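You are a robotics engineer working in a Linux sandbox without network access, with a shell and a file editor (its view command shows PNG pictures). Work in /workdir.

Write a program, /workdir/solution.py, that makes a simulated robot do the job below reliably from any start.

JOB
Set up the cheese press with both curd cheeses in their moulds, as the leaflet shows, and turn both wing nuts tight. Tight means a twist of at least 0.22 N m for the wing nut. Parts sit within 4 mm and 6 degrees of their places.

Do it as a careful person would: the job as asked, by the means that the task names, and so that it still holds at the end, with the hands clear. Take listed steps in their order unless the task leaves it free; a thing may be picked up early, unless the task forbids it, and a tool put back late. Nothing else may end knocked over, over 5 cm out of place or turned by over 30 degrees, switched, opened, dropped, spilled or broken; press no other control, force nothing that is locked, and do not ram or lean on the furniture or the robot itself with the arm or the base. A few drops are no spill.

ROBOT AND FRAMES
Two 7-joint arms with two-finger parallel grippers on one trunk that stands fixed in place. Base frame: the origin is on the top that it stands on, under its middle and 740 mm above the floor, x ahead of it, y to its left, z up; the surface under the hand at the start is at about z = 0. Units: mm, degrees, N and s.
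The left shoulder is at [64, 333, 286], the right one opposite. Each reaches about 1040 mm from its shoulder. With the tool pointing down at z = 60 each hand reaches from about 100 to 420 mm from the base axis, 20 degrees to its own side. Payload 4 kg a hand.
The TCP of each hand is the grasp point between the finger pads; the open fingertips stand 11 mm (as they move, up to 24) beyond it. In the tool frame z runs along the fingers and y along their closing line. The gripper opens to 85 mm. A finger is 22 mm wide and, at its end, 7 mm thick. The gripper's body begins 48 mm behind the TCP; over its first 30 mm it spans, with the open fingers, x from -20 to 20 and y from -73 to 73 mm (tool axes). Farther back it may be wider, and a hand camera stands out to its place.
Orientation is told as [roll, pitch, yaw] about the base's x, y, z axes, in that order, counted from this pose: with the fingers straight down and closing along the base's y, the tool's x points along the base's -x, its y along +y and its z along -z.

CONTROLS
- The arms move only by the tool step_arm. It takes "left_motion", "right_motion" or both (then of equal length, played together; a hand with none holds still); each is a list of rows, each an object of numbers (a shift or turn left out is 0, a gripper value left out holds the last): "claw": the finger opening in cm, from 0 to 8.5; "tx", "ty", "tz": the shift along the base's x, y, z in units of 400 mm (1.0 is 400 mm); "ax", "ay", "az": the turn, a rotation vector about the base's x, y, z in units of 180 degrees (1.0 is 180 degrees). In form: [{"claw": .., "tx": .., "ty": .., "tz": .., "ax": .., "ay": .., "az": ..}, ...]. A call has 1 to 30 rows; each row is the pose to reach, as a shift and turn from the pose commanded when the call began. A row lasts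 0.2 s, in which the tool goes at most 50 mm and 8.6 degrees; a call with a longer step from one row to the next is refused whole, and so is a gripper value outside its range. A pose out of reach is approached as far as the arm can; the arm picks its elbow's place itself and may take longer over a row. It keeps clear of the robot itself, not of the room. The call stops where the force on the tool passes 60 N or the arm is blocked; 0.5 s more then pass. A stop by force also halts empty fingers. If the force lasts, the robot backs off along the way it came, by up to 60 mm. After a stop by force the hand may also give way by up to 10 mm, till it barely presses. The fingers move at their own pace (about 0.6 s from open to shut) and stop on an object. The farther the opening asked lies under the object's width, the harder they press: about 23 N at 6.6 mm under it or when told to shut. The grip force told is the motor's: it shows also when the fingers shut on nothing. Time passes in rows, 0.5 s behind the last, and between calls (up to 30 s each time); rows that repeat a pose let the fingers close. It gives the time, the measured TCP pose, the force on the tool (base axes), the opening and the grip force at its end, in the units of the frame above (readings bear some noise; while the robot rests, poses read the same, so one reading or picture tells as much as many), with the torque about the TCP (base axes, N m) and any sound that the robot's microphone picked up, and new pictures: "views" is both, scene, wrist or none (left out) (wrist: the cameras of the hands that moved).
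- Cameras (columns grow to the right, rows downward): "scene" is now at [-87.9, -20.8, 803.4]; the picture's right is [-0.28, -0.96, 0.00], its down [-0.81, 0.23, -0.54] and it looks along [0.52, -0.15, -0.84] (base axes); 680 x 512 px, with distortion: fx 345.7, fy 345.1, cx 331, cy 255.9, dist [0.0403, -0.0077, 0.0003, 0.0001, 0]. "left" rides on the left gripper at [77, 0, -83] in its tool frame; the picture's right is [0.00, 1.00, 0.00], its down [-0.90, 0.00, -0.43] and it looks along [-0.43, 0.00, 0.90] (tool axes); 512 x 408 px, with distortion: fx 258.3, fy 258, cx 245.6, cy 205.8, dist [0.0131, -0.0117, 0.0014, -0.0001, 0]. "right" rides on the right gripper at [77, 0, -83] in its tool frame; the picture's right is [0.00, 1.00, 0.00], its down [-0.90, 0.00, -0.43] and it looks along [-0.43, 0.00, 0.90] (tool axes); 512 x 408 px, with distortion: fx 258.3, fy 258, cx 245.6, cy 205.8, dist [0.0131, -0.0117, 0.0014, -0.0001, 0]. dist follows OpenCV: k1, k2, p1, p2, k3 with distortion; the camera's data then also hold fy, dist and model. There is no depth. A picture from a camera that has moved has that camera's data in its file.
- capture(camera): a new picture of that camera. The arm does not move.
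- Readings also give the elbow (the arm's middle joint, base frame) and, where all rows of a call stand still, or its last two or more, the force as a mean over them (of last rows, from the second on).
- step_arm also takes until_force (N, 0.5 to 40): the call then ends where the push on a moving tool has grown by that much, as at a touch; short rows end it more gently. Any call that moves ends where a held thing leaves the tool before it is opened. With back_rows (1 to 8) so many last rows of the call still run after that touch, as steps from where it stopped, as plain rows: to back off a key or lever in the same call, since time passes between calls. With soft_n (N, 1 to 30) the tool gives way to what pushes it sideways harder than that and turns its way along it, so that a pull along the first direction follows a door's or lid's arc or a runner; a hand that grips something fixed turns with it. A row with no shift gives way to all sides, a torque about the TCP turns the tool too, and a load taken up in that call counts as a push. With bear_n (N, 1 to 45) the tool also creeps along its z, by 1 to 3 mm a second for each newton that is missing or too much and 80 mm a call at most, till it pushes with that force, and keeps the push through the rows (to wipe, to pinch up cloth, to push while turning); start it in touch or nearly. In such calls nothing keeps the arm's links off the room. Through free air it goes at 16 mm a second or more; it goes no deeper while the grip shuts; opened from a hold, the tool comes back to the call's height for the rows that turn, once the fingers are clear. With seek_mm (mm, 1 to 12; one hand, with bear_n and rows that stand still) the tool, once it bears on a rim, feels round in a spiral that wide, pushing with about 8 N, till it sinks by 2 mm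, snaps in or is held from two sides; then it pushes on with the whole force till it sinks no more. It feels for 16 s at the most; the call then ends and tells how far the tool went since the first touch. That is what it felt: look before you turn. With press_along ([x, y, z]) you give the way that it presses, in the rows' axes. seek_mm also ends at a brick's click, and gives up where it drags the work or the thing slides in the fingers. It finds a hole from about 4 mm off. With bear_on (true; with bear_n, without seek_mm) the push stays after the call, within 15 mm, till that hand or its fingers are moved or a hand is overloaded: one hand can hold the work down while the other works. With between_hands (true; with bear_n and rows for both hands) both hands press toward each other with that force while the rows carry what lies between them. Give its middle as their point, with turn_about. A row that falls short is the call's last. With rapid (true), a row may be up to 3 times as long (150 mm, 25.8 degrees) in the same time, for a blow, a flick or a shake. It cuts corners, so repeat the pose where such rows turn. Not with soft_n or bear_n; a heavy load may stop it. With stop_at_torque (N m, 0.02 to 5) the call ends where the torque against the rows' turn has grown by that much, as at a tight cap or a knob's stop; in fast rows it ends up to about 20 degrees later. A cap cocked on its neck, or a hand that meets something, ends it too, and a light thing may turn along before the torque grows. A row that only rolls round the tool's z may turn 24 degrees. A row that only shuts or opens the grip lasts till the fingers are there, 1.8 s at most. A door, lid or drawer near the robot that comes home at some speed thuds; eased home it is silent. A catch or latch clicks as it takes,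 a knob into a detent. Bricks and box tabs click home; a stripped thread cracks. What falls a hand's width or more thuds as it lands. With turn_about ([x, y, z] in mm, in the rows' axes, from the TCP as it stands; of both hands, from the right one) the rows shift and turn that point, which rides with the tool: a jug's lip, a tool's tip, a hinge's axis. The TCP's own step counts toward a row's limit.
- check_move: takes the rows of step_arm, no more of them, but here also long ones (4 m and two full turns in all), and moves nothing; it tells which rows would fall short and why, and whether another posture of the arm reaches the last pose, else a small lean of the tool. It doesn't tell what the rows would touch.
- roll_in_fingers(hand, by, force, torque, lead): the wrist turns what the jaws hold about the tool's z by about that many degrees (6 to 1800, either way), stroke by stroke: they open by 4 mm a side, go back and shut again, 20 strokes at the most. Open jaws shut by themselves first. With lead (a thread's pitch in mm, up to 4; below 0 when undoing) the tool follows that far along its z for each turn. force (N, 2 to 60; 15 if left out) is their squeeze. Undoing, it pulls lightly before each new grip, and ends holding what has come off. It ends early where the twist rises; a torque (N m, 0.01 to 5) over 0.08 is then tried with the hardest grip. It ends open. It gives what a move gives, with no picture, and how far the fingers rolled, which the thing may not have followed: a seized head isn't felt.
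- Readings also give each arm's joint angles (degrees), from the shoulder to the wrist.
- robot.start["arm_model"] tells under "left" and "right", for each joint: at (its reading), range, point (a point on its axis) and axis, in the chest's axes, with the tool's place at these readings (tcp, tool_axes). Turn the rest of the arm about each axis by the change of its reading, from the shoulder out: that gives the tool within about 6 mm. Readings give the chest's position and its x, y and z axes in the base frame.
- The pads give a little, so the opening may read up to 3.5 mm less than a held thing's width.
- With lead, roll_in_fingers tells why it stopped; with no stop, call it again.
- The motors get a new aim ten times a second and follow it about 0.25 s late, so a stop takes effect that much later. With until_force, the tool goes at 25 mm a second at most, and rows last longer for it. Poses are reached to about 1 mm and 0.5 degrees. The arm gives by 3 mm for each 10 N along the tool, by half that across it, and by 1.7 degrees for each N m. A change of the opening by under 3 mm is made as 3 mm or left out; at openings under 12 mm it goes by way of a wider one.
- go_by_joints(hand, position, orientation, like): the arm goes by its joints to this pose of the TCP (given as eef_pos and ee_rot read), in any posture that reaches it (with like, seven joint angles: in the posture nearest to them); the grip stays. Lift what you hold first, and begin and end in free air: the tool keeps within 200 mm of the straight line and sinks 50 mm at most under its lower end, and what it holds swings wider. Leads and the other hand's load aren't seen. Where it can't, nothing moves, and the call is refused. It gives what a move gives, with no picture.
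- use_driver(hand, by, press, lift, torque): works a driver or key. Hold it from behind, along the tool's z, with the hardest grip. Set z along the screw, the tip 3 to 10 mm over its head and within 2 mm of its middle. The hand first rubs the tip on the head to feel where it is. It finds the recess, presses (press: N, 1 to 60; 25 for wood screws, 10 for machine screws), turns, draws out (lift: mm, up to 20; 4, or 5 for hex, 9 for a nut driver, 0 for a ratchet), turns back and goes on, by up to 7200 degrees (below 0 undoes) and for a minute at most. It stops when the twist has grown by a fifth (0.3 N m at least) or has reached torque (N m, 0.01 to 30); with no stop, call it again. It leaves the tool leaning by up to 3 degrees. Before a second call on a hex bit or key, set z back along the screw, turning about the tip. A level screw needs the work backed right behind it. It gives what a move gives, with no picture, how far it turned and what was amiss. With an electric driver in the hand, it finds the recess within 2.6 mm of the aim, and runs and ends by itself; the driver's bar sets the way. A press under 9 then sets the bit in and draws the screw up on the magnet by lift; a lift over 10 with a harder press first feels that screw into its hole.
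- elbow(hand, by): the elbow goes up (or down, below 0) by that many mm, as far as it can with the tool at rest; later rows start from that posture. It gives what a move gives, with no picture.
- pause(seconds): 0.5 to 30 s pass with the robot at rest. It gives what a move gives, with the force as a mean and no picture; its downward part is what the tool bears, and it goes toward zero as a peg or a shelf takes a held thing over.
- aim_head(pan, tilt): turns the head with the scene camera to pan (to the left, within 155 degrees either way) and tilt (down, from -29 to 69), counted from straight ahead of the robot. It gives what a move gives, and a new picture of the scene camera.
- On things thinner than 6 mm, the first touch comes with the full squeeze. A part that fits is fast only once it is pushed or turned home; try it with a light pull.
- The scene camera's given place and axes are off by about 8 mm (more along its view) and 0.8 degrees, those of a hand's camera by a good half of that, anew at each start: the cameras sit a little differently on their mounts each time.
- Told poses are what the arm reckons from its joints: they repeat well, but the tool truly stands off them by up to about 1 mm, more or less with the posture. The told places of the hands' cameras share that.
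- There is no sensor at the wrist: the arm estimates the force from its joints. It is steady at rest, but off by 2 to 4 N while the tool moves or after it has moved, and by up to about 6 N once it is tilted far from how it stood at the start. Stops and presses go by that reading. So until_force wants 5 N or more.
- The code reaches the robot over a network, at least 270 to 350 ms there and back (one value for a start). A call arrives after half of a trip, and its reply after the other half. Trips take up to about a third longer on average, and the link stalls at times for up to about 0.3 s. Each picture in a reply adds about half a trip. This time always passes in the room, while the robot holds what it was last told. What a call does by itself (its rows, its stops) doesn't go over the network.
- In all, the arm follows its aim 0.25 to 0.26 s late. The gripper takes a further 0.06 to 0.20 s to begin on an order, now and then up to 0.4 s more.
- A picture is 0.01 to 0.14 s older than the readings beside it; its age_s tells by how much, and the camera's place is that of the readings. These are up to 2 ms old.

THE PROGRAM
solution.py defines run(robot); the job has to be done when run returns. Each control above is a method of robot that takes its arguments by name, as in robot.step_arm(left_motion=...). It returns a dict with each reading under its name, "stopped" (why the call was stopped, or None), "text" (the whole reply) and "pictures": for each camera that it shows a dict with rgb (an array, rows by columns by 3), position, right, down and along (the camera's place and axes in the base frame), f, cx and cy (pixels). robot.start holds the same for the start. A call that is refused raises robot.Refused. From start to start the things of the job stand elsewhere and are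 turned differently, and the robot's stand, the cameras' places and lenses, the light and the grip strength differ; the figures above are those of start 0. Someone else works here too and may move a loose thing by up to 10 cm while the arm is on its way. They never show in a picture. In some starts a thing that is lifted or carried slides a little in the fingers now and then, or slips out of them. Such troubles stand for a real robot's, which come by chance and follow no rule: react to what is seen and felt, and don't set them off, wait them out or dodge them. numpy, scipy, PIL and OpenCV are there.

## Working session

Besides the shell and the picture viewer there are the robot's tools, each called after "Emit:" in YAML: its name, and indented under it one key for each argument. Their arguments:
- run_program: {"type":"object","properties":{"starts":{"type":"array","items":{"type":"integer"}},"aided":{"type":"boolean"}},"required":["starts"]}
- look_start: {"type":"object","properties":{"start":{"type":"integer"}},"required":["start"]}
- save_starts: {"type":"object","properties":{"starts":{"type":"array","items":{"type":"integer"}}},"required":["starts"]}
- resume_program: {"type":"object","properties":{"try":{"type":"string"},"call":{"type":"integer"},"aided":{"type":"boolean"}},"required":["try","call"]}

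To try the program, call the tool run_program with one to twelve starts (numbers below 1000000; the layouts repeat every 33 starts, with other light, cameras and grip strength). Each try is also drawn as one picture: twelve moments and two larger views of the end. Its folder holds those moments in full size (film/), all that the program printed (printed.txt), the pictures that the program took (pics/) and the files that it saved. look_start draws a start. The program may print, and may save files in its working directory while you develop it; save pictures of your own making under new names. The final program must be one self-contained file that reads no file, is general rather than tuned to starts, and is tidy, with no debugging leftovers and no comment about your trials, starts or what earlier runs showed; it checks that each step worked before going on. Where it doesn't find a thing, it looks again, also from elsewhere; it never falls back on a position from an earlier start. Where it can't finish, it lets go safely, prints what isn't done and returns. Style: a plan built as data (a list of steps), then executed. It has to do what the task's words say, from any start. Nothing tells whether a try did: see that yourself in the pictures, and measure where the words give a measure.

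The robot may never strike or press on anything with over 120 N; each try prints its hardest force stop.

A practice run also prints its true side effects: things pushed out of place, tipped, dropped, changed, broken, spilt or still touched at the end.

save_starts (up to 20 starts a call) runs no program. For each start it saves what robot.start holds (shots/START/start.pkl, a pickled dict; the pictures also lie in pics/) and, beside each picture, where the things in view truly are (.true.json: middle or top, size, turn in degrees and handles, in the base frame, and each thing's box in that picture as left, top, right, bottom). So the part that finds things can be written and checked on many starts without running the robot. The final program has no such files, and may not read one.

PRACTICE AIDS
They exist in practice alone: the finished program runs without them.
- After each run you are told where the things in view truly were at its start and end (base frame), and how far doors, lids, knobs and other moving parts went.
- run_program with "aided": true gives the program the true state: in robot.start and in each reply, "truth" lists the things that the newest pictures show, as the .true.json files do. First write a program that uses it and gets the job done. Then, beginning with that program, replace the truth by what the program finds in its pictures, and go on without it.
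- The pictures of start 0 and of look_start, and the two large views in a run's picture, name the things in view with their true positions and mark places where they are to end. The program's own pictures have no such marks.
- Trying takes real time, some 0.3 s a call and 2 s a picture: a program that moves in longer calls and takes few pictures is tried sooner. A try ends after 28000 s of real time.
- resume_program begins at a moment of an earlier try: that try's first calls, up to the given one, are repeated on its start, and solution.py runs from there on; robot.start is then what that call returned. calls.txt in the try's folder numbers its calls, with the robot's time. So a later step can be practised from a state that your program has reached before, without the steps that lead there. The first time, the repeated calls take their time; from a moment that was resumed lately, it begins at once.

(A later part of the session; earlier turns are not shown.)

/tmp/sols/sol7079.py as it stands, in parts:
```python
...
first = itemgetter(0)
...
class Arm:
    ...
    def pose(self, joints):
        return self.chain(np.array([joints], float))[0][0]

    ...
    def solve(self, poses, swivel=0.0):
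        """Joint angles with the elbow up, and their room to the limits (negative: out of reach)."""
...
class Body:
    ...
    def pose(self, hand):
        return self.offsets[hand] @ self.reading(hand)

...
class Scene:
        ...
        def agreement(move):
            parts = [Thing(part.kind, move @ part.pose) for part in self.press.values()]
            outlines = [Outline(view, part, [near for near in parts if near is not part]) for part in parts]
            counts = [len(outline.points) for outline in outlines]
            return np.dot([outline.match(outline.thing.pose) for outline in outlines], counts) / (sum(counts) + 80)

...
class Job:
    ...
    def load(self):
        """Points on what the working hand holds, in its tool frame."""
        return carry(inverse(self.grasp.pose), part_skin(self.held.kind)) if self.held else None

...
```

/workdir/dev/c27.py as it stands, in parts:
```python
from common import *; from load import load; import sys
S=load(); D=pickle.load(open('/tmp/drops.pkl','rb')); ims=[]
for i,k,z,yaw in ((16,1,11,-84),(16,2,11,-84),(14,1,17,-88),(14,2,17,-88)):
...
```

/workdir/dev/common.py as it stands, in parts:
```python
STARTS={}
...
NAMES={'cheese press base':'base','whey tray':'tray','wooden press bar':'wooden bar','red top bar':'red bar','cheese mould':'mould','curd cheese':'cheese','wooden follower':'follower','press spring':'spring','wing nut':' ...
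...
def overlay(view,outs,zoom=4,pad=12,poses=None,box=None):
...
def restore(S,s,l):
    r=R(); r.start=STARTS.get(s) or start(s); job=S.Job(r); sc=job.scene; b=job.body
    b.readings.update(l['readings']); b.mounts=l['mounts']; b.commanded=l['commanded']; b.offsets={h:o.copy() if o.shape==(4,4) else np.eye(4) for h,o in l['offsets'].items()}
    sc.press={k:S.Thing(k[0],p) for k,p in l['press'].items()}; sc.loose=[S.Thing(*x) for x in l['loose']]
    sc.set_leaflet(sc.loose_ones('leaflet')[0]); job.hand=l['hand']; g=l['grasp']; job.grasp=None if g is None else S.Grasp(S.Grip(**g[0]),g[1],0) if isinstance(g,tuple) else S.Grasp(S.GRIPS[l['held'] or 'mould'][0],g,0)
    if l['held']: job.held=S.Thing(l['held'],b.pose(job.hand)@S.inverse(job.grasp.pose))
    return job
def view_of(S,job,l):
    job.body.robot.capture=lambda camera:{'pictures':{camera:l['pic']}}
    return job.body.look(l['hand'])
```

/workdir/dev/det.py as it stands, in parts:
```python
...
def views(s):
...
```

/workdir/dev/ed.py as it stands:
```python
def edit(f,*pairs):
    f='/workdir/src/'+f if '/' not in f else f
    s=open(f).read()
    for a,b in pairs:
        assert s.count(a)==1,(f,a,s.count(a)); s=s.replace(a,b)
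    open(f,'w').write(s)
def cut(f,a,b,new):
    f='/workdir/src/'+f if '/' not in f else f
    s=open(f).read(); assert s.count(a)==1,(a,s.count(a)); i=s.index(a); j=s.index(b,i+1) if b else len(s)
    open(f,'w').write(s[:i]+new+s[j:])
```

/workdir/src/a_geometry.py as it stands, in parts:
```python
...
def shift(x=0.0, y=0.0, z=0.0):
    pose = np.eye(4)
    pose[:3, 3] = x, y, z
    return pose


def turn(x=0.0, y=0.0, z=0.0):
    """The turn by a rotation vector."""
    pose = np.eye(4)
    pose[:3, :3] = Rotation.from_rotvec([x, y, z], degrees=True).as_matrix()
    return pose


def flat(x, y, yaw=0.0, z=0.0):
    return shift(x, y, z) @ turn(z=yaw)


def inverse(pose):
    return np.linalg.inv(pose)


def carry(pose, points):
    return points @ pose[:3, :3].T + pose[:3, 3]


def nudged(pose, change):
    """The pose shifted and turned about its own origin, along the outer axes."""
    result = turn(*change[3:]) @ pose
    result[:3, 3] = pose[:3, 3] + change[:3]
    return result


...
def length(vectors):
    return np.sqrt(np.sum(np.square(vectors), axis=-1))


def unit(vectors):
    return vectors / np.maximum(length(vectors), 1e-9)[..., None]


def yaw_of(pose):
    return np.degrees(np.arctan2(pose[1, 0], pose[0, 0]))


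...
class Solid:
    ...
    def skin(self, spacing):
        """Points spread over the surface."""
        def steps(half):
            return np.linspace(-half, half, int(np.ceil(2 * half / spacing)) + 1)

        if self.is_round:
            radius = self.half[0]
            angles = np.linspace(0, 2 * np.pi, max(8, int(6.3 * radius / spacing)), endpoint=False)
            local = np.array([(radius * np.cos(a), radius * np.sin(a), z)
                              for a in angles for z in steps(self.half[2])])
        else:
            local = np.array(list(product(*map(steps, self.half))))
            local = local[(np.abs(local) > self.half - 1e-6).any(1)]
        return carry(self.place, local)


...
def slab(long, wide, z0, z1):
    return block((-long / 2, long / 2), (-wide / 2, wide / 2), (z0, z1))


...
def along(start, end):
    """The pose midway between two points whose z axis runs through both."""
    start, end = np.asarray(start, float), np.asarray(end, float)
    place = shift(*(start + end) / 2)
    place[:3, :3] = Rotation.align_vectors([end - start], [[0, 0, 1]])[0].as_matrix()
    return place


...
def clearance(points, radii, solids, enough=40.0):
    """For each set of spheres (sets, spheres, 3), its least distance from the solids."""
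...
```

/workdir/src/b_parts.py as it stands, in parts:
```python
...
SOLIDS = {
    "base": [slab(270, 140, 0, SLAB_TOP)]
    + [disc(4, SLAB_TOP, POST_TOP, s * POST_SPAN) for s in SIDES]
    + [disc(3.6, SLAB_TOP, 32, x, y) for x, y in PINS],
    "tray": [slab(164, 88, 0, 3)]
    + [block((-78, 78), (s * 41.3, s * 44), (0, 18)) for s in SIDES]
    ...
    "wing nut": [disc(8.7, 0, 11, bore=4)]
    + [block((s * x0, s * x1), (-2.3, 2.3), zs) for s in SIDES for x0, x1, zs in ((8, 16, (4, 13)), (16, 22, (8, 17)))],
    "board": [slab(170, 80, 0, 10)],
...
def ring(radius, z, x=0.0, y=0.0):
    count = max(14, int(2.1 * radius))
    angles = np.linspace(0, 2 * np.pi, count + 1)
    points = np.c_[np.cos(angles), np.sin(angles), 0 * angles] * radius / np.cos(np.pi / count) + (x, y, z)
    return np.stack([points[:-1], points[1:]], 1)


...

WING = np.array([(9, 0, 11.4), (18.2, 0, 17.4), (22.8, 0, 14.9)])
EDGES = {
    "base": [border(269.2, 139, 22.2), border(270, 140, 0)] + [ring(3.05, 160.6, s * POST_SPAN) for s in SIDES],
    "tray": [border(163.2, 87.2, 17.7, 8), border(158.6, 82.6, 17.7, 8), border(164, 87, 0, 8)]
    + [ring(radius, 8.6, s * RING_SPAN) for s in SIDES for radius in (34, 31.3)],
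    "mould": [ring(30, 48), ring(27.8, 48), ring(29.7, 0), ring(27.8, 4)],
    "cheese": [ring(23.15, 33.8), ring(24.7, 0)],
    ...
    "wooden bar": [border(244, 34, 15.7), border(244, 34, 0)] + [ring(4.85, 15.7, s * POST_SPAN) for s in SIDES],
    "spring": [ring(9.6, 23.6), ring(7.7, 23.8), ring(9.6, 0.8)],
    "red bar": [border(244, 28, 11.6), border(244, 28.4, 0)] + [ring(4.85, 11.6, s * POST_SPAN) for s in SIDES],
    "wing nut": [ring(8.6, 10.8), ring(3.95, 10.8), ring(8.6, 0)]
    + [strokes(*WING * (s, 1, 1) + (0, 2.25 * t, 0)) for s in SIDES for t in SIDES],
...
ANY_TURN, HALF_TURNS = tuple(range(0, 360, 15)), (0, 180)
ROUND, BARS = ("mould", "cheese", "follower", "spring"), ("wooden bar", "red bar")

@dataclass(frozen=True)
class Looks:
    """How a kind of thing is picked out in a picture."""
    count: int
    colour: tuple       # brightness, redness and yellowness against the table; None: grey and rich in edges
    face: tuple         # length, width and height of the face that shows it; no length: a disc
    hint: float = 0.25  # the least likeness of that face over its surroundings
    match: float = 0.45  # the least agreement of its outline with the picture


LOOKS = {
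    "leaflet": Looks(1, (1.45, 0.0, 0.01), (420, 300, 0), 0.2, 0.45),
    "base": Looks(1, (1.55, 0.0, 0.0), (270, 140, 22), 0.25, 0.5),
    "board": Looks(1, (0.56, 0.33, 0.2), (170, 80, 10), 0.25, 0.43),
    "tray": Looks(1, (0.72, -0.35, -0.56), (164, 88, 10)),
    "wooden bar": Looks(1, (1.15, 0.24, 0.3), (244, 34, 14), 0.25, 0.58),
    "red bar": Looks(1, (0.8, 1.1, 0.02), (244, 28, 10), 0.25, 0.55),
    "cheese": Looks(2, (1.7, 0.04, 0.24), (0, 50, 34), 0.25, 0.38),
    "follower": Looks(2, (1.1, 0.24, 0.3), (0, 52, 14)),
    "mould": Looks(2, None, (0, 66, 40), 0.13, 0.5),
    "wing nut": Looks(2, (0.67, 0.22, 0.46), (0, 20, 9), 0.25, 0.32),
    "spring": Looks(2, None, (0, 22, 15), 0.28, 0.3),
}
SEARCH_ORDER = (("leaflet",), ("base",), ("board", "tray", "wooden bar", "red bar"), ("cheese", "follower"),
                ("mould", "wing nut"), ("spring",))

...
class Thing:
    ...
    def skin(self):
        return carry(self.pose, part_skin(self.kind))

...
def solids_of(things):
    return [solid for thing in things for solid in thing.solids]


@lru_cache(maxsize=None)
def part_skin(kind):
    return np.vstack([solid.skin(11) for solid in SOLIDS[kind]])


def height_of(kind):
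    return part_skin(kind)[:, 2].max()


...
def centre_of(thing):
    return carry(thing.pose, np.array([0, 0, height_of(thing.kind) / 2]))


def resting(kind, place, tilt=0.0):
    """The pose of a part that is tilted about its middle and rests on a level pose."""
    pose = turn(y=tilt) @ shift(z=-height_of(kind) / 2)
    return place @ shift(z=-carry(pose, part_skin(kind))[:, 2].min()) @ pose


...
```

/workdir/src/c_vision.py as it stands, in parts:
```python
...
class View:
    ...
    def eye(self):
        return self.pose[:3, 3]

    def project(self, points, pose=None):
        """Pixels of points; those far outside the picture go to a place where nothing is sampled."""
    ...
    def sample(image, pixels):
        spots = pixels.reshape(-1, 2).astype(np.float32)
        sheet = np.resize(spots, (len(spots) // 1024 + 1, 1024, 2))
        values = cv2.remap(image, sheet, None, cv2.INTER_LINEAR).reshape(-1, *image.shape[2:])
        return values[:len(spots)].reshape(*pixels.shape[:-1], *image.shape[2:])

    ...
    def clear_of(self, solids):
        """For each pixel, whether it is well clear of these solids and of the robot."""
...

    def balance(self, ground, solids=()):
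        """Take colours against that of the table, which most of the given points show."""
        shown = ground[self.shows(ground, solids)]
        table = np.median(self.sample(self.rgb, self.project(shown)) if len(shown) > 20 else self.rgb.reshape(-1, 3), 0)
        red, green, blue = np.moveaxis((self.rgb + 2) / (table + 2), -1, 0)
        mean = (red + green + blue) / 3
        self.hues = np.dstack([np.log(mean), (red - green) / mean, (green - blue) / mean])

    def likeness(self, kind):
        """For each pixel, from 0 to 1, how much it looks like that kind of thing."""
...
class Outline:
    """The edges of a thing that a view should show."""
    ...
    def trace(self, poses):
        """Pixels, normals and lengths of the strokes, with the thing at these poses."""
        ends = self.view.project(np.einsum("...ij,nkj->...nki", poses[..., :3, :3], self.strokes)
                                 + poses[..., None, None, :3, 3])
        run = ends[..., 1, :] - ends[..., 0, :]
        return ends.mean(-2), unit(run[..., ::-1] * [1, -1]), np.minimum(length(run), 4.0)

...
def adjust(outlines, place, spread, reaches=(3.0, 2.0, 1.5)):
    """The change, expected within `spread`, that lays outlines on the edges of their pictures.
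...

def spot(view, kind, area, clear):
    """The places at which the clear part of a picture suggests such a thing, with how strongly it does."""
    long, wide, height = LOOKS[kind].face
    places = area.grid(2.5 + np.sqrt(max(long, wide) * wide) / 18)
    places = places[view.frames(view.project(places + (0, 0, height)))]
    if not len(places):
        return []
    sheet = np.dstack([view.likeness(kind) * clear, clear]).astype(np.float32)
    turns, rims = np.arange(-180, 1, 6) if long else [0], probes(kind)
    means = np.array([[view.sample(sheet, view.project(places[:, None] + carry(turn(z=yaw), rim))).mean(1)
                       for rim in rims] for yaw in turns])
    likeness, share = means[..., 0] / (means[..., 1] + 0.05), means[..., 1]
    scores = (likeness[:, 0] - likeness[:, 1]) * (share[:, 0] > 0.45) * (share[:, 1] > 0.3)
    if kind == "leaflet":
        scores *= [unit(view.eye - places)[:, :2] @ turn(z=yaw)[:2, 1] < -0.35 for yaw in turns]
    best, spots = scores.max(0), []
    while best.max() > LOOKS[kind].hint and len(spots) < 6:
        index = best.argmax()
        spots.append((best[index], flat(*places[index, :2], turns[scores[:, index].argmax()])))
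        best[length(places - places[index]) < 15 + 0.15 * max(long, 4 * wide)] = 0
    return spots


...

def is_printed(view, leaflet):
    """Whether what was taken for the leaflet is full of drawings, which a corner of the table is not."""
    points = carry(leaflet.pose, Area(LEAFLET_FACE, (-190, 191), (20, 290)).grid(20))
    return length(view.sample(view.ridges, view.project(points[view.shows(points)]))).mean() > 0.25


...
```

View /workdir/v/c27.png

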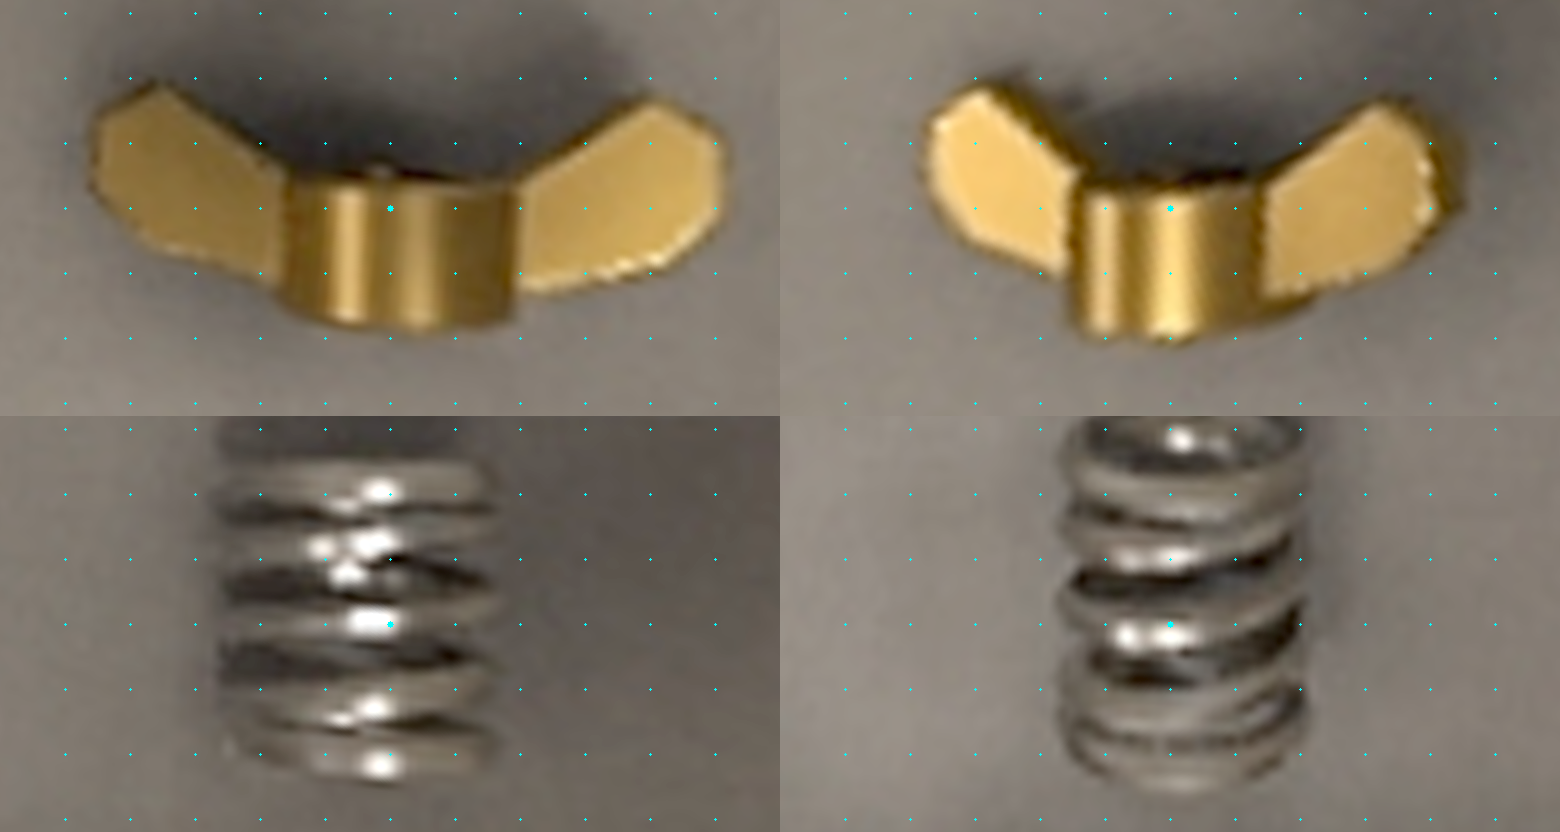

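```bash
cd /workdir/dev; cp -r ../src /workdir/src_before_fallen; python3 - <<'E'
from ed import *
edit('a_geometry.py',('max(8, int(6.3 * radius / spacing)), endpoint=False)','4 * max(2, round(1.6 * radius / spacing)), endpoint=False)'))
edit('b_parts.py',
('((8, 16, (4, 13)), (16, 22, (8, 17)))]','((8, 16, (4, 13)), (16, 22, (7, 17)))]'),
('WING = np.array([(9, 0, 11.4), (18.2, 0, 17.4), (22.8, 0, 14.9)])','WING = np.array([(9, 0, 11.4), (18.2, 0, 17.4), (22.8, 0, 14.9), (22.8, 0, 9.8), (18.5, 0, 5.2), (9, 0, 2.6)])'),
('"spring": [ring(9.6, 23.6), ring(7.7, 23.8), ring(9.6, 0.8)]','"spring": [ring(9.6, z) for z in (0.4, 6, 12, 18, 23.6)] + [ring(7.7, z) for z in (0.2, 23.8)]'),
('[ring(8.6, 10.8), ring(3.95, 10.8), ring(8.6, 0)]','[ring(radius, z) for radius in (8.6, 3.95) for z in (0, 10.8)]'),
('pose = turn(y=tilt) @ shift(z=-height_of(kind) / 2)','pose = turn(x=tilt) @ shift(z=-height_of(kind) / 2)'),
('''@dataclass(frozen=True)
class Grip:''','''@dataclass(frozen=True)
class Tumble:
    """How a kind of part may lie after a fall; it is tilted about its x axis, sloped about y, and then turned."""
    lying: tuple        # the tilts at which it rests on a level top
    tilts: tuple        # those that it may have where it leans on something
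    slopes: tuple = (0,)
    turns: tuple = ANY_TURN
    alike: tuple = ()   # the kinds that it could be mistaken for
    match: float = 0.4  # the least agreement of its outline with the pictures


TUMBLES = {
    "tray": Tumble((0,), range(-24, 25, 8), range(-16, 17, 8), (-6, 0, 6)),
    "mould": Tumble((0, 90, 180), range(0, 181, 15), alike=("leaflet", "spring")),
    "cheese": Tumble((0, 90), range(0, 91, 15), alike=("leaflet",)),
    "follower": Tumble((0, 90, 124.5, 180), range(0, 181, 15), alike=("leaflet", "wooden bar")),
    "wooden bar": Tumble((0, 90), range(0, 180, 30), range(-42, 43, 7), (-8, -4, 0, 4, 8), ("follower",)),
    "spring": Tumble((0, 90), range(0, 91, 22), alike=("leaflet", "mould")),
    "red bar": Tumble((0, 90), range(0, 180, 30), range(-42, 43, 7), (-8, -4, 0, 4, 8)),
    "wing nut": Tumble((0, 90, 135), range(0, 181, 30), (-30, 0, 30), alike=("leaflet", "follower")),
}


@dataclass(frozen=True)
class Grip:'''))
edit('c_vision.py',('''    def balance(self, ground, solids=()):''','''    def discount(self, things):
        """Play down the edges that known things account for; gives for each pixel whether it is clear of them."""
        marks = np.zeros(self.rgb.shape[:2], np.uint8)
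        for thing in things:
            outline = Outline(self, thing, [near for near in things if near is not thing])
            cv2.polylines(marks, np.round(self.project(carry(thing.pose, outline.strokes))).astype(np.int32), False, 1, 3)
        self.ridges = self.ridges * np.where(marks, 0.3, 1).astype(np.float32)[..., None]
        return marks == 0

    def balance(self, ground, solids=()):'''),
('''def is_printed(''','''def agreement(views, thing, others):
    """How well several pictures show a thing; an outline that is mostly hidden proves little."""
    outlines = [Outline(view, thing, others) for view in views]
    return np.dot([outline.match(thing.pose) for outline in outlines], [outline.share for outline in outlines]) / (
        sum(outline.share for outline in outlines) + 0.1 * len(views))


def aligned(views, thing, others, reach):
    """A thing shifted to where the pictures, each for itself, show its outline best; and how well they do."""
    centre, steps = centre_of(thing), np.linspace(-reach, reach, 15)
    stiffness, pull, matches = 0.01 * np.eye(3), np.zeros(3), []
    for view in views:
        outline, across = Outline(view, thing, others), along(view.eye, centre)[:3, :2]
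        poses = np.repeat(thing.pose[None], len(steps) ** 2, 0)
        poses[:, :3, 3] += np.array(list(product(steps, steps))) @ across.T
        match = outline.match(poses) * outline.share / (outline.share + 0.1)
        stiffness += across @ across.T
        pull += (poses[match.argmax()] - thing.pose)[:3, 3]
        matches.append(match.max())
    return np.mean(matches), Thing(thing.kind, shift(*np.linalg.solve(stiffness, pull)) @ thing.pose)


def fit_fallen(views, guess, others, reach):
    """How well pictures show a part about where it is guessed, in whatever attitude; and the part as they show it."""
    kind, tumble, point = guess.kind, TUMBLES[guess.kind], centre_of(guess)
    size = length(part_skin(kind) - (0, 0, height_of(kind) / 2)).max()
    near = [thing for thing in others if clearance(point[None, None], 0, thing.solids, 300)[0] < size + reach + 60]
    solids = solids_of(near) + [slab(4000, 4000, -50, 0)]

    def on_table(thing):
        centre = centre_of(thing)
        tilt = min(tumble.lying, key=lambda tilt: abs(np.cos(np.radians(tilt)) - thing.pose[2, 2]))
        lying = Thing(kind, resting(kind, np.eye(4), tilt))
        drop = (centre - views[0].eye) * (centre[2] - centre_of(lying)[2]) / (centre[2] - views[0].eye[2])
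        return Thing(kind, shift(*(centre - drop * (len(views) == 1))[:2], centre_of(lying)[2]) @ shift(*-centre) @ thing.pose)

    def polished(thing, free):
        thing = thing if free else on_table(thing)
        if kind in BARS:
            poses = thing.pose @ [shift(x) for x in np.arange(-100, 101, 1.25)]
            thing.pose = poses[np.sum([Outline(view, thing, near).match(poses) for view in views], 0).argmax()]
        for reaches in ((5, 4, 3), (3, 2, 1.5)):
            frame, outlines = shift(*centre_of(thing)), [Outline(view, thing, near) for view in views]

            def moved(change):
                return frame @ nudged(np.eye(4), change) @ inverse(frame) @ thing.pose

            thing.pose = moved(adjust(outlines, lambda change: [(view.pose, moved(change)) for view in views],
                                      (3, 3, 3, 8, 8, 8) if free else (3, 3, 0.3, 0.01, 0.01, 8), reaches))
        gap = clearance(carry(thing.pose, dense_skin(kind))[None], 0, solids[:-1] if free else solids)[0]
        toll = 0.03 * free + np.clip(0.02 * (abs(gap) - 2.5), 0, 0.15 if len(views) > 1 else 0.05)
        return agreement(views, thing, near) - toll, thing

    options, yaw = [], yaw_of(guess.pose)
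    leaning = clearance(point[None, None], 0, solids[:-1], 300)[0] < size + reach
    for free in (False, True)[:1 + leaning]:
        spins = product(tumble.turns, *((tumble.slopes, tumble.tilts) if free else ((0,), tumble.lying)))
        things = [Thing(kind, flat(*point[:2], yaw + twist, point[2]) @ turn(y=slope) @ turn(x=tilt)
                        @ shift(z=-height_of(kind) / 2))
                  for twist, slope, tilt in spins if kind not in ROUND or twist % (360, 30, 15)[min(2, round(min(tilt, 180 - tilt) / 20))] == 0]
        for width, count in ((reach, 20), (6, 6)):
            scored = [aligned(views, thing if free else on_table(thing), near, width) for thing in things]
            things = [thing for _, thing in sorted(scored, key=first, reverse=True)[:count]]
        options += [polished(thing, free) for thing in things]
    return max(options, key=first)


def guess_fallen(view, kind, known, area):
    """What in a picture may be a fallen part of this kind, with how well it agrees."""
    clear = view.clear_of(solids_of(thing for thing in known if thing.kind in (kind, *TUMBLES[kind].alike)))
    unexplained = view.discount(known)
    guesses = []
    for _, place in spot(view, kind, area, clear & (unexplained | bool(LOOKS[kind].colour)), 0.6):
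        ray = np.linspace(view.eye, carry(place, np.array([0, 0, LOOKS[kind].face[2]])), 100)
        met = np.flatnonzero(clearance(ray[:, None], 0, solids_of(known)) < 0)
        point = ray[-1]
        if len(met):
            point = ray[met[0]] - unit(ray[-1] - ray[0]) * 0.6 * height_of(kind)
        guess = Thing(kind, flat(*point[:2], yaw_of(place), point[2] - height_of(kind) / 2))
        guesses.append(fit_fallen([view], guess, known, 10 + height_of(kind) / 4))
        trace("    guess", kind, _, point, guesses[-1][0], centre_of(guesses[-1][1]))
    return sorted(guesses, key=first, reverse=True)


def is_printed('''),
('def spot(view, kind, area, clear):','def spot(view, kind, area, clear, demand=1.0):'),
('while best.max() > LOOKS[kind].hint and','while best.max() > demand * LOOKS[kind].hint and'))
edit('b_parts.py',('''def height_of(kind):''','''@lru_cache(maxsize=None)
def dense_skin(kind):
    return np.vstack([solid.skin(3) for solid in SOLIDS[kind]])


def height_of(kind):'''))
E
cat > c28.py <<'E'
from common import *; from load import load; import sys,time
np.set_printoptions(precision=1,suppress=True,linewidth=200)
S=load(quiet=len(sys.argv)<3); D=pickle.load(open('/tmp/drops.pkl','rb')); ims=[]
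def tilt(t): return np.degrees(np.arccos(np.clip(t.pose[2,2],-1,1)))
for i in eval(sys.argv[1]):
    d=D[i]; V=[]; t0=time.time(); kind=d['kind']
    if len(d['L'])<3: continue
    for l in d['L'][:3]:
        l=dict(l); l['pic']=dict(l['pic'],rgb=cv2.imdecode(l['pic']['rgb'],1)); STARTS[d['s']]=d['start']
        job=restore(S,d['s'],l); V.append(view_of(S,job,l))
    sc=job.scene; known=sc.things()
    for t in [t for l in d['L'][:3] for t in l['truth']]:   # parts dropped before
        k=NAMES[t['name']]
        if S.length(t['centre']-d['fell'])>8 and not any(x.kind==k and S.length(S.centre_of(x)[:2]-t['centre'][:2])<25 for x in known) and k not in('leaflet','base'):
            known.append(S.Thing(k,S.flat(*t['centre'][:2],t['yaw'],t['centre'][2])@S.turn(x=t['tilt'])@S.shift(z=-S.height_of(k)/2)))
    for v in V: v.balance(sc.ground,S.solids_of(known))
    G=S.guess_fallen(V[0],kind,known,sc.area); t1=time.time()
    print(i,kind,d['fell'],d['tilt'],'| guesses',[('%.2f'%m,int(S.length(S.centre_of(t)-d['fell']))) for m,t in G],'%.0fs'%(t1-t0),end=' ')
    G=[t for m,t in G if S.length(S.centre_of(t)-d['fell'])<60]
    if not G: print('MISSED'); continue
    for v in V[1:]: v.discount(known)
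    m,t=S.fit_fallen(V[1:],G[0],known,18)
    print('| fit %.2f'%m,S.centre_of(t)-d['fell'],'tilt %.0f'%tilt(t),'%.0fs'%(time.time()-t1),flush=True)
    for v in V[1:2]:
        p=v.project(d['fell']); r=int(258*(45 if kind not in (*S.BARS,'tray') else 130)/S.length(d['fell']-v.eye)); p=np.clip(p.astype(int),r,np.array([512,408])-r) if r<200 else np.array([256,204]); r=min(r,200)
        ims.append(cv2.resize(overlay(v,[S.Outline(v,t,known)],260,box=(*(p-r),*(p+r))),(260,260))); cv2.putText(ims[-1],f"{i} {kind} {d['tilt']}",(3,14),0,.5,(255,0,0))
ims+=[ims[0]*0]*(-len(ims)%6)
cv2.imwrite('../v/c28_%s.png'%sys.argv[1][-2],np.vstack([np.hstack(ims[i:i+6]) for i in range(0,len(ims),6)])[...,::-1])
E
(OMP_NUM_THREADS=1 timeout 560 python3 c28.py "[0,1,3,4,5,7,8,9,10,11,12,13]" > /tmp/a.txt 2>&1 &  OMP_NUM_THREADS=1 timeout 560 python3 c28.py "[14,15,16,17,18,19,22,23,25,26,27]" > /tmp/b.txt 2>&1; wait); cat /tmp/a.txt /tmp/b.txt
```

```text
0 mould [ 293. -209.   56.] 8 | guesses [('0.54', 12), ('0.27', 60), ('0.20', 92), ('0.19', 121), ('0.14', 123), ('0.13', 51)] 38s | fit 0.56 [ 0.4 -0.5  0.6] tilt 172 13s
1 cheese [ 172. -197.   17.] 0 | guesses [('0.61', 0)] 1s | fit 0.59 [ 0.2 -0.3  0.3] tilt 0 1s
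3 wooden bar [ 383. -262.   38.] 145 | guesses [('0.44', 107), ('0.38', 34), ('0.38', 53), ('0.37', 42), ('0.34', 15), ('0.26', 52)] 54s | fit 0.16 [-12.9  -2.2 -40.5] tilt 19 18s
4 red bar [ 400. -295.    6.] 0 | guesses [('0.58', 0), ('0.58', 0), ('0.58', 0), ('0.43', 17), ('0.33', 126), ('0.32', 185)] 62s | fit 0.55 [ 0.6 -0.4 -0.1] tilt 0 22s
5 wing nut [267. -47.  33.] 0 | guesses [('0.28', 168), ('0.23', 191), ('0.22', 194), ('0.20', 179), ('0.19', 230), ('0.18', 239)] 40s MISSED
7 wooden bar [ 494. -256.   16.] 5 | guesses [('0.70', 1), ('0.70', 1), ('0.70', 1), ('0.65', 7), ('0.65', 7), ('0.53', 50)] 69s | fit 0.66 [ 0.9 -1.5 -0.8] tilt 5 22s
8 spring [ 270. -307.   12.] 0 | guesses [('0.39', 1), ('0.27', 247), ('0.11', 208)] 4s | fit 0.44 [ 0.5 -0.2  0. ] tilt 0 1s
9 spring [ 376. -199.   10.] 90 | guesses [('0.31', 6), ('0.21', 228), ('0.20', 103)] 4s | fit 0.22 [-1.9 -2.5 -0.1] tilt 90 1s
10 red bar [ 561. -399.    6.] 0 | guesses [('0.67', 1), ('0.67', 1), ('0.67', 1), ('0.67', 1), ('0.67', 1), ('0.45', 236)] 68s | fit 0.70 [ 0.8 -1.5 -0.3] tilt 0 24s
11 wing nut [377. 161.   9.] 0 | guesses [('0.60', 2), ('0.24', 239), ('0.20', 478), ('0.20', 456), ('0.04', 345), ('0.02', 521)] 32s | fit 0.53 [ 2.3 -1.2 -1.1] tilt 0 3s
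12 wing nut [ 237. -141.   33.] 0 | guesses [('0.55', 3), ('0.08', 320), ('0.07', 189), ('0.07', 196), ('0.06', 258), ('0.04', 222)] 42s | fit 0.40 [ 1.4 -0.3  1.3] tilt 22 13s
13 spring [ 478. -474.   12.] 0 | guesses [('0.43', 3), ('0.38', 267), ('0.33', 238), ('0.28', 220), ('0.25', 188), ('0.21', 420)] 9s | fit 0.43 [-0.8 -0.3 -0.1] tilt 0 1s
14 spring [ 421. -383.   10.] 90 | guesses [('0.31', 8), ('0.22', 177), ('0.17', 158), ('0.13', 181), ('0.12', 245)] 6s | fit 0.37 [ 8.5 -0.5  0. ] tilt 90 1s
15 red bar [ 566. -378.    6.] 0 | guesses [('0.77', 1), ('0.77', 1), ('0.77', 1), ('0.77', 1), ('0.63', 193), ('0.62', 223)] 58s | fit 0.77 [ 0.3 -1.5 -0.3] tilt 0 25s
16 wing nut [365.  19.   9.] 90 | guesses [('0.50', 0), ('0.50', 0), ('0.16', 130), ('0.15', 130), ('0.15', 143), ('0.06', 395)] 39s | fit 0.48 [-0.3 -1.5 -0.2] tilt 90 3s
17 wing nut [ 424. -213.   51.] 13 | guesses [('0.24', 1), ('0.17', 275), ('0.07', 83)] 21s | fit 0.28 [-0.2 -0.9 -0.3] tilt 15 14s
18 tray [ 238. -106.   38.] 7 | guesses [('0.28', 54), ('0.11', 153)] 12s | fit 0.19 [  1.6 -54.1  -7.3] tilt 6 16s
19 mould [324.  33.  30.] 90 | guesses [('0.76', 1), ('0.39', 164), ('0.33', 130), ('0.32', 114), ('0.23', 168), ('0.10', 361)] 28s | fit 0.72 [-0.9 -0.   0.3] tilt 90 2s
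23 follower [305.  -2.  14.] 0 | guesses [('0.52', 1), ('0.34', 299)] 6s | fit 0.55 [-1.5  0.3  0.3] tilt 0 2s
25 wooden bar [ 394. -403.    8.] 0 | guesses [('0.79', 1), ('0.79', 1), ('0.79', 1), ('0.79', 1), ('0.57', 392), ('0.38', 86)] 59s | fit 0.68 [-1.5  0.3  0. ] tilt 0 24s
26 red bar [ 599. -426.    6.] 0 | guesses [('0.65', 1), ('0.65', 1), ('0.65', 1), ('0.65', 1), ('0.65', 1), ('0.37', 78)] 44s | fit 0.70 [-0.8  0.9  0.4] tilt 0 2s
27 wing nut [171. -27.  33.] 90 | guesses [('0.23', 2), ('0.19', 6)] 13s | fit 0.32 [ 0.4 -0.4 -0.2] tilt 91 13s
```

```bash
cd /workdir/dev; python3 -c "
import cv2,numpy as np
cv2.imwrite('../v/c28.png',np.vstack([cv2.imread('../v/c28_3.png'),cv2.imread('../v/c28_7.png')]))"
```

```text
(no output)
```

View /workdir/v/c28.png

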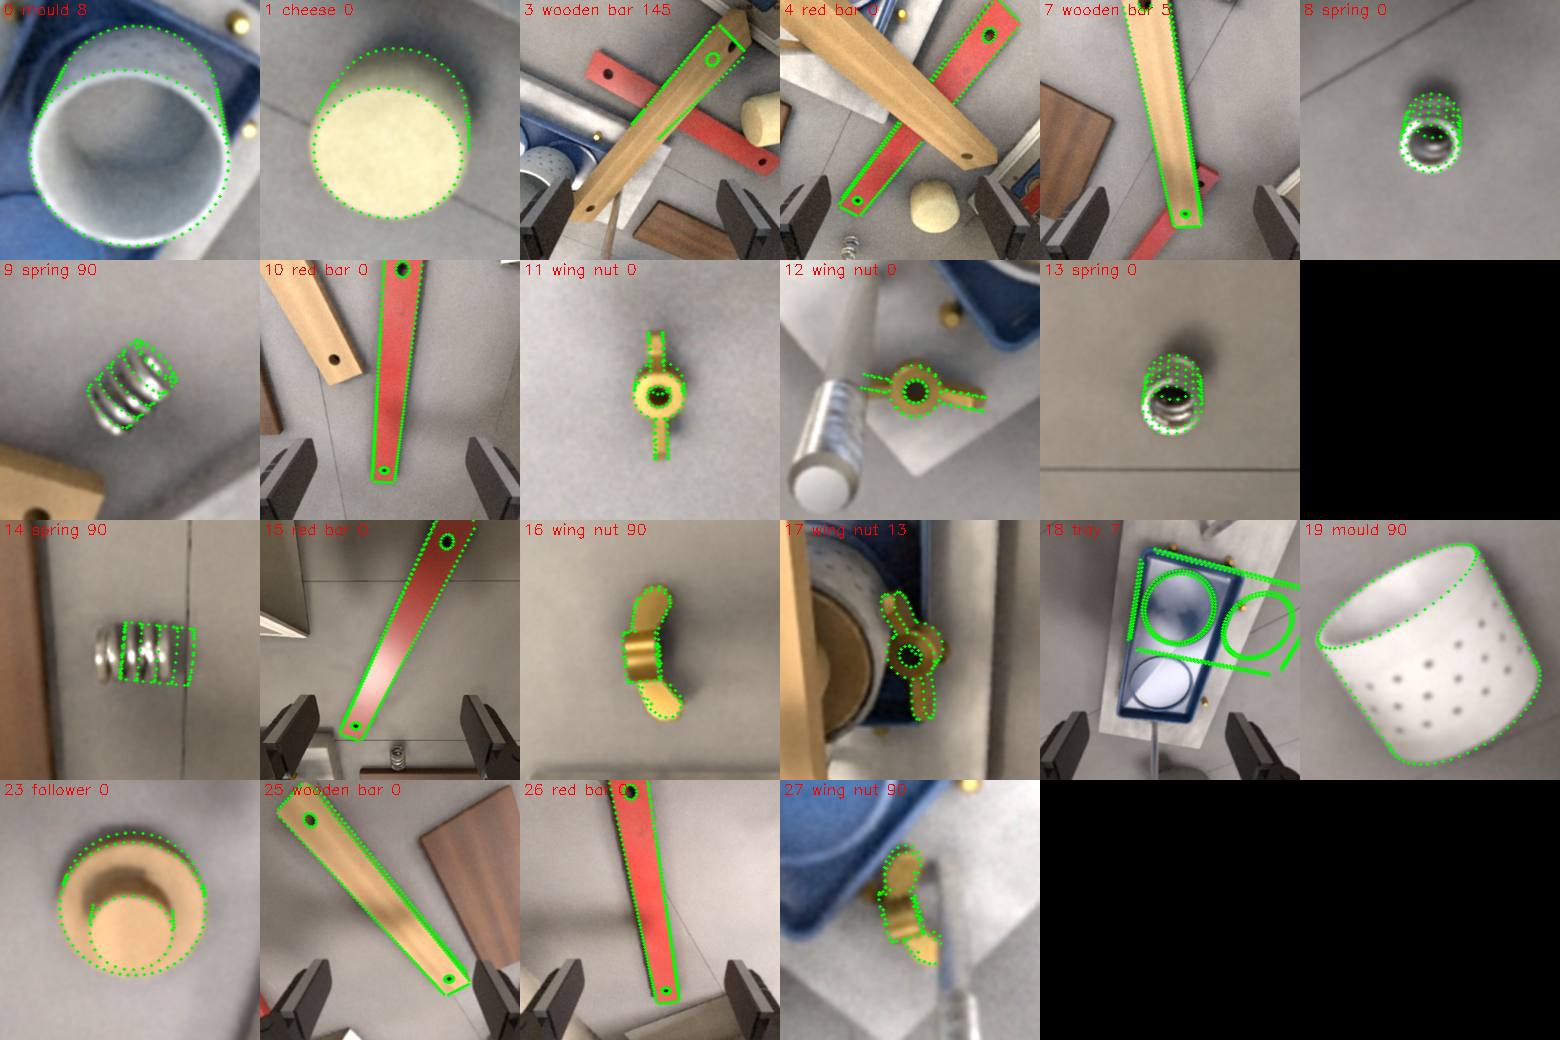

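```bash
cd /workdir/dev; python3 - <<'E'
from ed import *
cut('c_vision.py','def agreement(views, thing, others):','def is_printed(','')
open('/workdir/src/c_x_fallen.py','w').write('''

# ------------------------------------------------------------------ finding a part that has fallen

class FallenFit:
    """The search for a part that may lie in any attitude, in one or more pictures, near a guessed place."""

    def __init__(self, views, guess, others, reach):
        self.views, self.guess, self.reach = views, guess, reach
        self.kind, self.middle = guess.kind, shift(z=height_of(guess.kind) / 2)
        self.size = length(part_skin(self.kind) - self.middle[:3, 3]).max()
        gaps = [clearance(centre_of(guess)[None, None], 0, thing.solids, 300)[0] - self.size - reach for thing in others]
        self.others, self.may_lean = [thing for thing, gap in zip(others, gaps) if gap < 60], min(gaps) < 0
        self.likeness = {view: view.likeness(self.kind).astype(np.float32) for view in views}
        self.random = np.random.default_rng(0)

    def evidence(self, outline, poses):
        """How much speaks for each pose: the edges that it accounts for, and the look of what it covers."""
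        view, skin = outline.view, part_skin(self.kind)
        inside = (0.8 * skin + 0.2 * self.middle[:3, 3])[::len(skin) // 30 + 1]
        pixels = view.project(inside @ poses[:, :3, :3].transpose(0, 2, 1) + poses[:, None, :3, 3])
        return (0.15 + (outline.match(poses) - 0.15) * (len(outline.points) / len(EDGES[self.kind])) ** 0.5
                + 0.3 * view.sample(self.likeness[view], pixels).mean(1))

    def outlines(self, pose):
        return [Outline(view, Thing(self.kind, pose), self.others) for view in self.views]

    def lowered(self, pose):
        """The pose moved along the line of sight till it rests on the table."""
        way = (pose @ self.middle)[:3, 3] - np.mean([view.eye for view in self.views], 0)
        return shift(*-way / way[2] * carry(pose, part_skin(self.kind))[:, 2].min()) @ pose

    def aligned(self, pose):
        """The pose shifted to where the pictures, each for itself, show the part best."""
        steps = np.linspace(-self.reach, self.reach, 15)
        stiffness, pull, merits = 0.02 * np.eye(3), np.zeros(3), []
        for outline in self.outlines(pose):
            across = along(outline.view.eye, (pose @ self.middle)[:3, 3])[:3, :2]
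            poses = np.repeat(pose[None], len(steps) ** 2, 0)
            poses[:, :3, 3] += np.array(list(product(steps, steps))) @ across.T
            merit = self.evidence(outline, poses)
            stiffness += across @ across.T
            pull += (poses[merit.argmax()] - pose)[:3, 3]
            merits.append(merit.max())
        return np.mean(merits), shift(*np.linalg.solve(stiffness, pull)) @ pose

    def shaken(self, pose, free, scales):
        """The best of many small changes of a pose, for all pictures together, round by round."""
        pose = pose if free else self.lowered(pose)
        for scale in scales:
            outlines, centre = self.outlines(pose), (pose @ self.middle)[:3, 3]
            changes = self.random.normal(0, scale, (160, 7)) * (self.random.random((160, 7)) < 0.6)
            changes *= (3, 3, 5 * free, *np.multiply(min(10, 300 / self.size), (free, free, 1)), 25 * (self.kind in BARS))
            changes[0] = 0
            poses = np.tile(np.eye(4), (len(changes), 1, 1))
            poses[:, :3, :3] = Rotation.from_rotvec(changes[:, 3:6], degrees=True).as_matrix()
            poses[:, :3, 3] = centre + changes[:, :3] + changes[:, 6:] * pose[:3, 0]
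            poses = poses @ shift(*-centre) @ pose
            merits = np.mean([self.evidence(outline, poses) for outline in outlines], 0)
            pose = poses[merits.argmax()]
        if not free:
            return merits.max(), pose
        gap = clearance(carry(pose, part_skin(self.kind, 3))[None], 0, solids_of(self.others))[0]
        gap = max(abs(gap), -carry(pose, part_skin(self.kind))[:, 2].min())
        return merits.max() - 0.02 - np.clip(0.015 * (gap - 2.5), 0, 0.15 if len(self.views) > 1 else 0.04), pose

    def attitudes(self, free):
        """Poses to begin with: leaning anyhow, or lying as on a level top."""
        tumble, place = TUMBLES[self.kind], shift(*centre_of(self.guess)) @ turn(z=yaw_of(self.guess.pose))
        for tilt, slope, twist in product(*((tumble.tilts, tumble.slopes) if free else (tumble.lying, [0])), tumble.turns):
            if self.kind not in ROUND or twist == 0 or tilt % 180:
                pose = place @ turn(z=twist) @ turn(y=slope) @ turn(x=tilt) @ inverse(self.middle)
                yield pose if free else self.lowered(pose)

    def best(self):
        """How well the pictures show the part at its likeliest pose, and the part there."""
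        options = []
        for free in (False, True)[:1 + self.may_lean]:
            ranked = sorted(map(self.aligned, self.attitudes(free)), key=first, reverse=True)
            for count, scales in ((12, (1, 1, 0.6)), (4, (1, 0.6, 0.6, 0.4, 0.3, 0.2, 0.15))):
                ranked = sorted((self.shaken(pose, free, scales) for _, pose in ranked[:count]), key=first, reverse=True)
            options.append(ranked[0])
        merit, pose = max(options, key=first)
        return merit, Thing(self.kind, pose)


def hints_of_fallen(view, kind, known, area, near):
    """Where in a picture a fallen part of this kind may lie, the likeliest first."""
    clear = view.clear_of(solids_of(thing for thing in known if thing.kind in (kind, *TUMBLES[kind].alike)))
    unexplained, hints = view.discount(known), []
    for score, place in spot(view, kind, area, clear & (unexplained | bool(LOOKS[kind].colour)), 0.5, 25):
        ray = np.linspace(view.eye, carry(place, np.array([0, 0, LOOKS[kind].face[2]])), 100)
        met = np.flatnonzero(clearance(ray[:, None], 0, solids_of(known)) < 0)
        point = ray[met[0]] - unit(ray[-1] - ray[0]) * 0.6 * height_of(kind) if len(met) else ray[-1]
        hints.append((score / (1 + length(point[:2] - near[:2]) / 120),
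                      Thing(kind, flat(*point[:2], yaw_of(place), point[2] - height_of(kind) / 2))))
    return [hint for _, hint in sorted(hints, key=first, reverse=True)]
''')
edit('c_vision.py',('demand=1.0):','demand=1.0, count=6):'),('len(spots) < 6','len(spots) < count'))
cut('b_parts.py','@lru_cache(maxsize=None)\ndef part_skin','def height_of','''@lru_cache(maxsize=None)
def part_skin(kind, spacing=11):
    return np.vstack([solid.skin(spacing) for solid in SOLIDS[kind]])


@lru_cache(maxsize=None)
''')
cut('b_parts.py','TUMBLES = {','\n\n\n@dataclass(frozen=True)\nclass Grip','''TUMBLES = {
    "tray": Tumble((0,), (-12, 0, 12), (0,), range(0, 180, 8)),
    "mould": Tumble((0, 90, 180), range(0, 181, 20), alike=("leaflet", "spring")),
    "cheese": Tumble((0, 90), range(0, 91, 18), alike=("leaflet",)),
    "follower": Tumble((0, 90, 124.5, 180), range(0, 181, 20), alike=("leaflet", "wooden bar")),
    "wooden bar": Tumble((0, 90), range(0, 180, 45), range(-36, 37, 9), (-6, 0, 6), ("follower",)),
    "spring": Tumble((0, 90), range(0, 91, 22), alike=("leaflet", "mould")),
    "red bar": Tumble((0, 90), range(0, 180, 45), range(-36, 37, 9), (-6, 0, 6)),
    "wing nut": Tumble((0, 90, 135), range(0, 181, 30), (-25, 0, 25), alike=("leaflet", "follower")),
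}''')
edit('b_parts.py',('turns: tuple = ANY_TURN','turns: tuple = range(0, 360, 20)'))
s=open('c28.py').read()
a=s.index("    G=S.guess_fallen"); b=s.index("    print('| fit")
s=s[:a]+'''    H=S.hints_of_fallen(V[0],kind,known,sc.area,d['at']); big=kind in(*S.BARS,'tray'); dist=[int(S.length(S.centre_of(t)-d['fell'])) for t in H]
    G=[S.FallenFit(V[:1],h,known,10+S.LOOKS[kind].face[1]/4).best() for h in H[:int(os.environ.get('N',3))]]; t1=time.time()
    print(i,kind,d['fell'],d['tilt'],'| hints',dist[:6],'guesses',[('%.2f'%m,int(S.length(S.centre_of(t)-d['fell']))) for m,t in G],'%.0fs'%(t1-t0),end=' ')
    G=[t for m,t in sorted(G,key=lambda g:-g[0]) if S.length(S.centre_of(t)-d['fell'])<60]
    if not G: print('MISSED'); continue
    for v in V[1:]: v.discount(known)
    m,t=S.FallenFit(V[1:],G[0],known,16).best()
'''+s[b:]
open('c28.py','w').write(s)
E
cat > r28.sh <<'E'
(OMP_NUM_THREADS=1 timeout 560 python3 c28.py "$1" > /tmp/a.txt 2>&1 &  OMP_NUM_THREADS=1 timeout 560 python3 c28.py "$2" > /tmp/b.txt 2>&1; wait); cat /tmp/a.txt /tmp/b.txt
E
bash r28.sh "[0,1,3,4,5,7,8,9,10,11,12,13]" "[14,15,16,17,18,19,23,25,26,27]"
```

```text
0 mould [ 293. -209.   56.] 8 | hints [17, 51, 113, 90, 78, 98] guesses [('3.50', 17), ('3.42', 13), ('1.10', 130)] 17s | fit 3.44 [ 0.1 -0.9 -0.3] tilt 8 11s
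1 cheese [ 172. -197.   17.] 0 | hints [17] guesses [('3.91', 0)] 1s | fit 3.77 [ 0.  -0.3  0. ] tilt 0 2s
3 wooden bar [ 383. -262.   38.] 145 | hints [27, 41, 81, 88, 134, 133] guesses [('2.48', 22), ('2.80', 37), ('2.43', 18)] 14s | fit 2.22 [-2.4  1.  -6.2] tilt 7 8s
4 red bar [ 400. -295.    6.] 0 | hints [4, 64, 56, 114, 151, 194] guesses [('3.80', 0), ('4.20', 2), ('4.14', 3)] 18s | fit 3.45 [ 0.5 -0.3 -0. ] tilt 0 10s
5 wing nut [267. -47.  33.] 0 | hints [16, 186, 16, 194, 194, 202] guesses [('2.05', 7), ('0.87', 196), ('2.04', 7)] 19s | fit 1.83 [-0.3 -0.5  0.7] tilt 13 12s
7 wooden bar [ 494. -256.   16.] 5 | hints [15, 43, 97, 74, 151, 127] guesses [('5.33', 4), ('5.41', 3), ('5.44', 2)] 18s | fit 4.82 [ 0.5 -1.5 -1.4] tilt 4 10s
8 spring [ 270. -307.   12.] 0 | hints [3, 242, 236, 194, 161, 467] guesses [('1.42', 1), ('1.01', 245), ('0.84', 228)] 5s | fit 1.61 [ 0.  -0.2 -0. ] tilt 0 2s
9 spring [ 376. -199.   10.] 90 | hints [5, 214, 103, 163, 89, 264] guesses [('1.21', 6), ('0.56', 192), ('0.49', 103)] 5s | fit 1.18 [ 0.4 -0.1  0. ] tilt 90 2s
10 red bar [ 561. -399.    6.] 0 | hints [7, 52, 116, 61, 174, 117] guesses [('5.45', 2), ('5.47', 2), ('5.18', 1)] 19s | fit 4.90 [ 0.7 -1.6 -0. ] tilt 0 11s
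11 wing nut [377. 161.   9.] 0 | hints [5, 194, 335, 228, 449, 479] guesses [('2.10', 2), ('0.78', 194), ('0.22', 345)] 14s | fit 1.83 [ 2.1 -0.9 -0.5] tilt 0 3s
12 wing nut [ 237. -141.   33.] 0 | hints [4, 182, 197, 201, 224, 256] guesses [('2.12', 3), ('0.57', 186), ('0.48', 192)] 19s | fit 1.53 [ 0.8 -0.3 -0.9] tilt 1 11s
13 spring [ 478. -474.   12.] 0 | hints [3, 175, 205, 48, 105, 234] guesses [('1.60', 2), ('0.99', 173), ('1.23', 221)] 6s | fit 1.61 [-0.1 -1.   0. ] tilt 0 2s
14 spring [ 421. -383.   10.] 90 | hints [5, 185, 183, 150, 244, 162] guesses [('1.05', 9), ('0.28', 180), ('0.71', 180)] 5s | fit 1.60 [ 7.6 -0.1  0. ] tilt 90 2s
15 red bar [ 566. -378.    6.] 0 | hints [21, 96, 42, 75, 221, 90] guesses [('5.51', 1), ('6.14', 2), ('5.90', 7)] 17s | fit 5.42 [ 0.3 -1.5  0. ] tilt 0 11s
16 wing nut [365.  19.   9.] 90 | hints [139, 125, 17, 15, 125, 184] guesses [('0.61', 143), ('0.59', 142), ('1.84', 1)] 19s | fit 1.63 [-0.4 -0.9 -0.3] tilt 90 3s
17 wing nut [ 424. -213.   51.] 13 | hints [92, 5, 163, 269, 190, 242] guesses [('0.28', 107), ('0.95', 3), ('0.33', 164)] 19s | fit 0.90 [ 0.  -0.9  0.2] tilt 14 12s
18 tray [ 238. -106.   38.] 7 | hints [78, 58, 18, 150] guesses [('0.65', 48), ('5.83', 5), ('5.75', 7)] 26s | fit 5.37 [-0.8  0.1 -1.7] tilt 6 18s
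19 mould [324.  33.  30.] 90 | hints [16, 130, 102, 353, 93, 186] guesses [('4.97', 1), ('2.43', 105), ('2.22', 116)] 13s | fit 4.23 [-1.3 -0.2  0. ] tilt 90 3s
23 follower [305.  -2.  14.] 0 | hints [6, 303] guesses [('3.14', 1), ('1.94', 294)] 5s | fit 3.38 [-1.9  0.2  0. ] tilt 0 3s
25 wooden bar [ 394. -403.    8.] 0 | hints [9, 60, 55, 113, 108, 168] guesses [('5.60', 1), ('5.60', 1), ('5.61', 1)] 17s | fit 4.83 [-1.7  0.5 -0. ] tilt 0 11s
26 red bar [ 599. -426.    6.] 0 | hints [4, 53, 61, 113, 112, 170] guesses [('4.76', 1), ('4.76', 1), ('4.76', 1)] 9s | fit 4.99 [-1.1  0.8 -0. ] tilt 0 2s
27 wing nut [171. -27.  33.] 90 | hints [13, 14] guesses [('0.96', 2), ('0.93', 0)] 11s | fit 1.16 [ 0.2 -0.2 -0.8] tilt 91 12s
```

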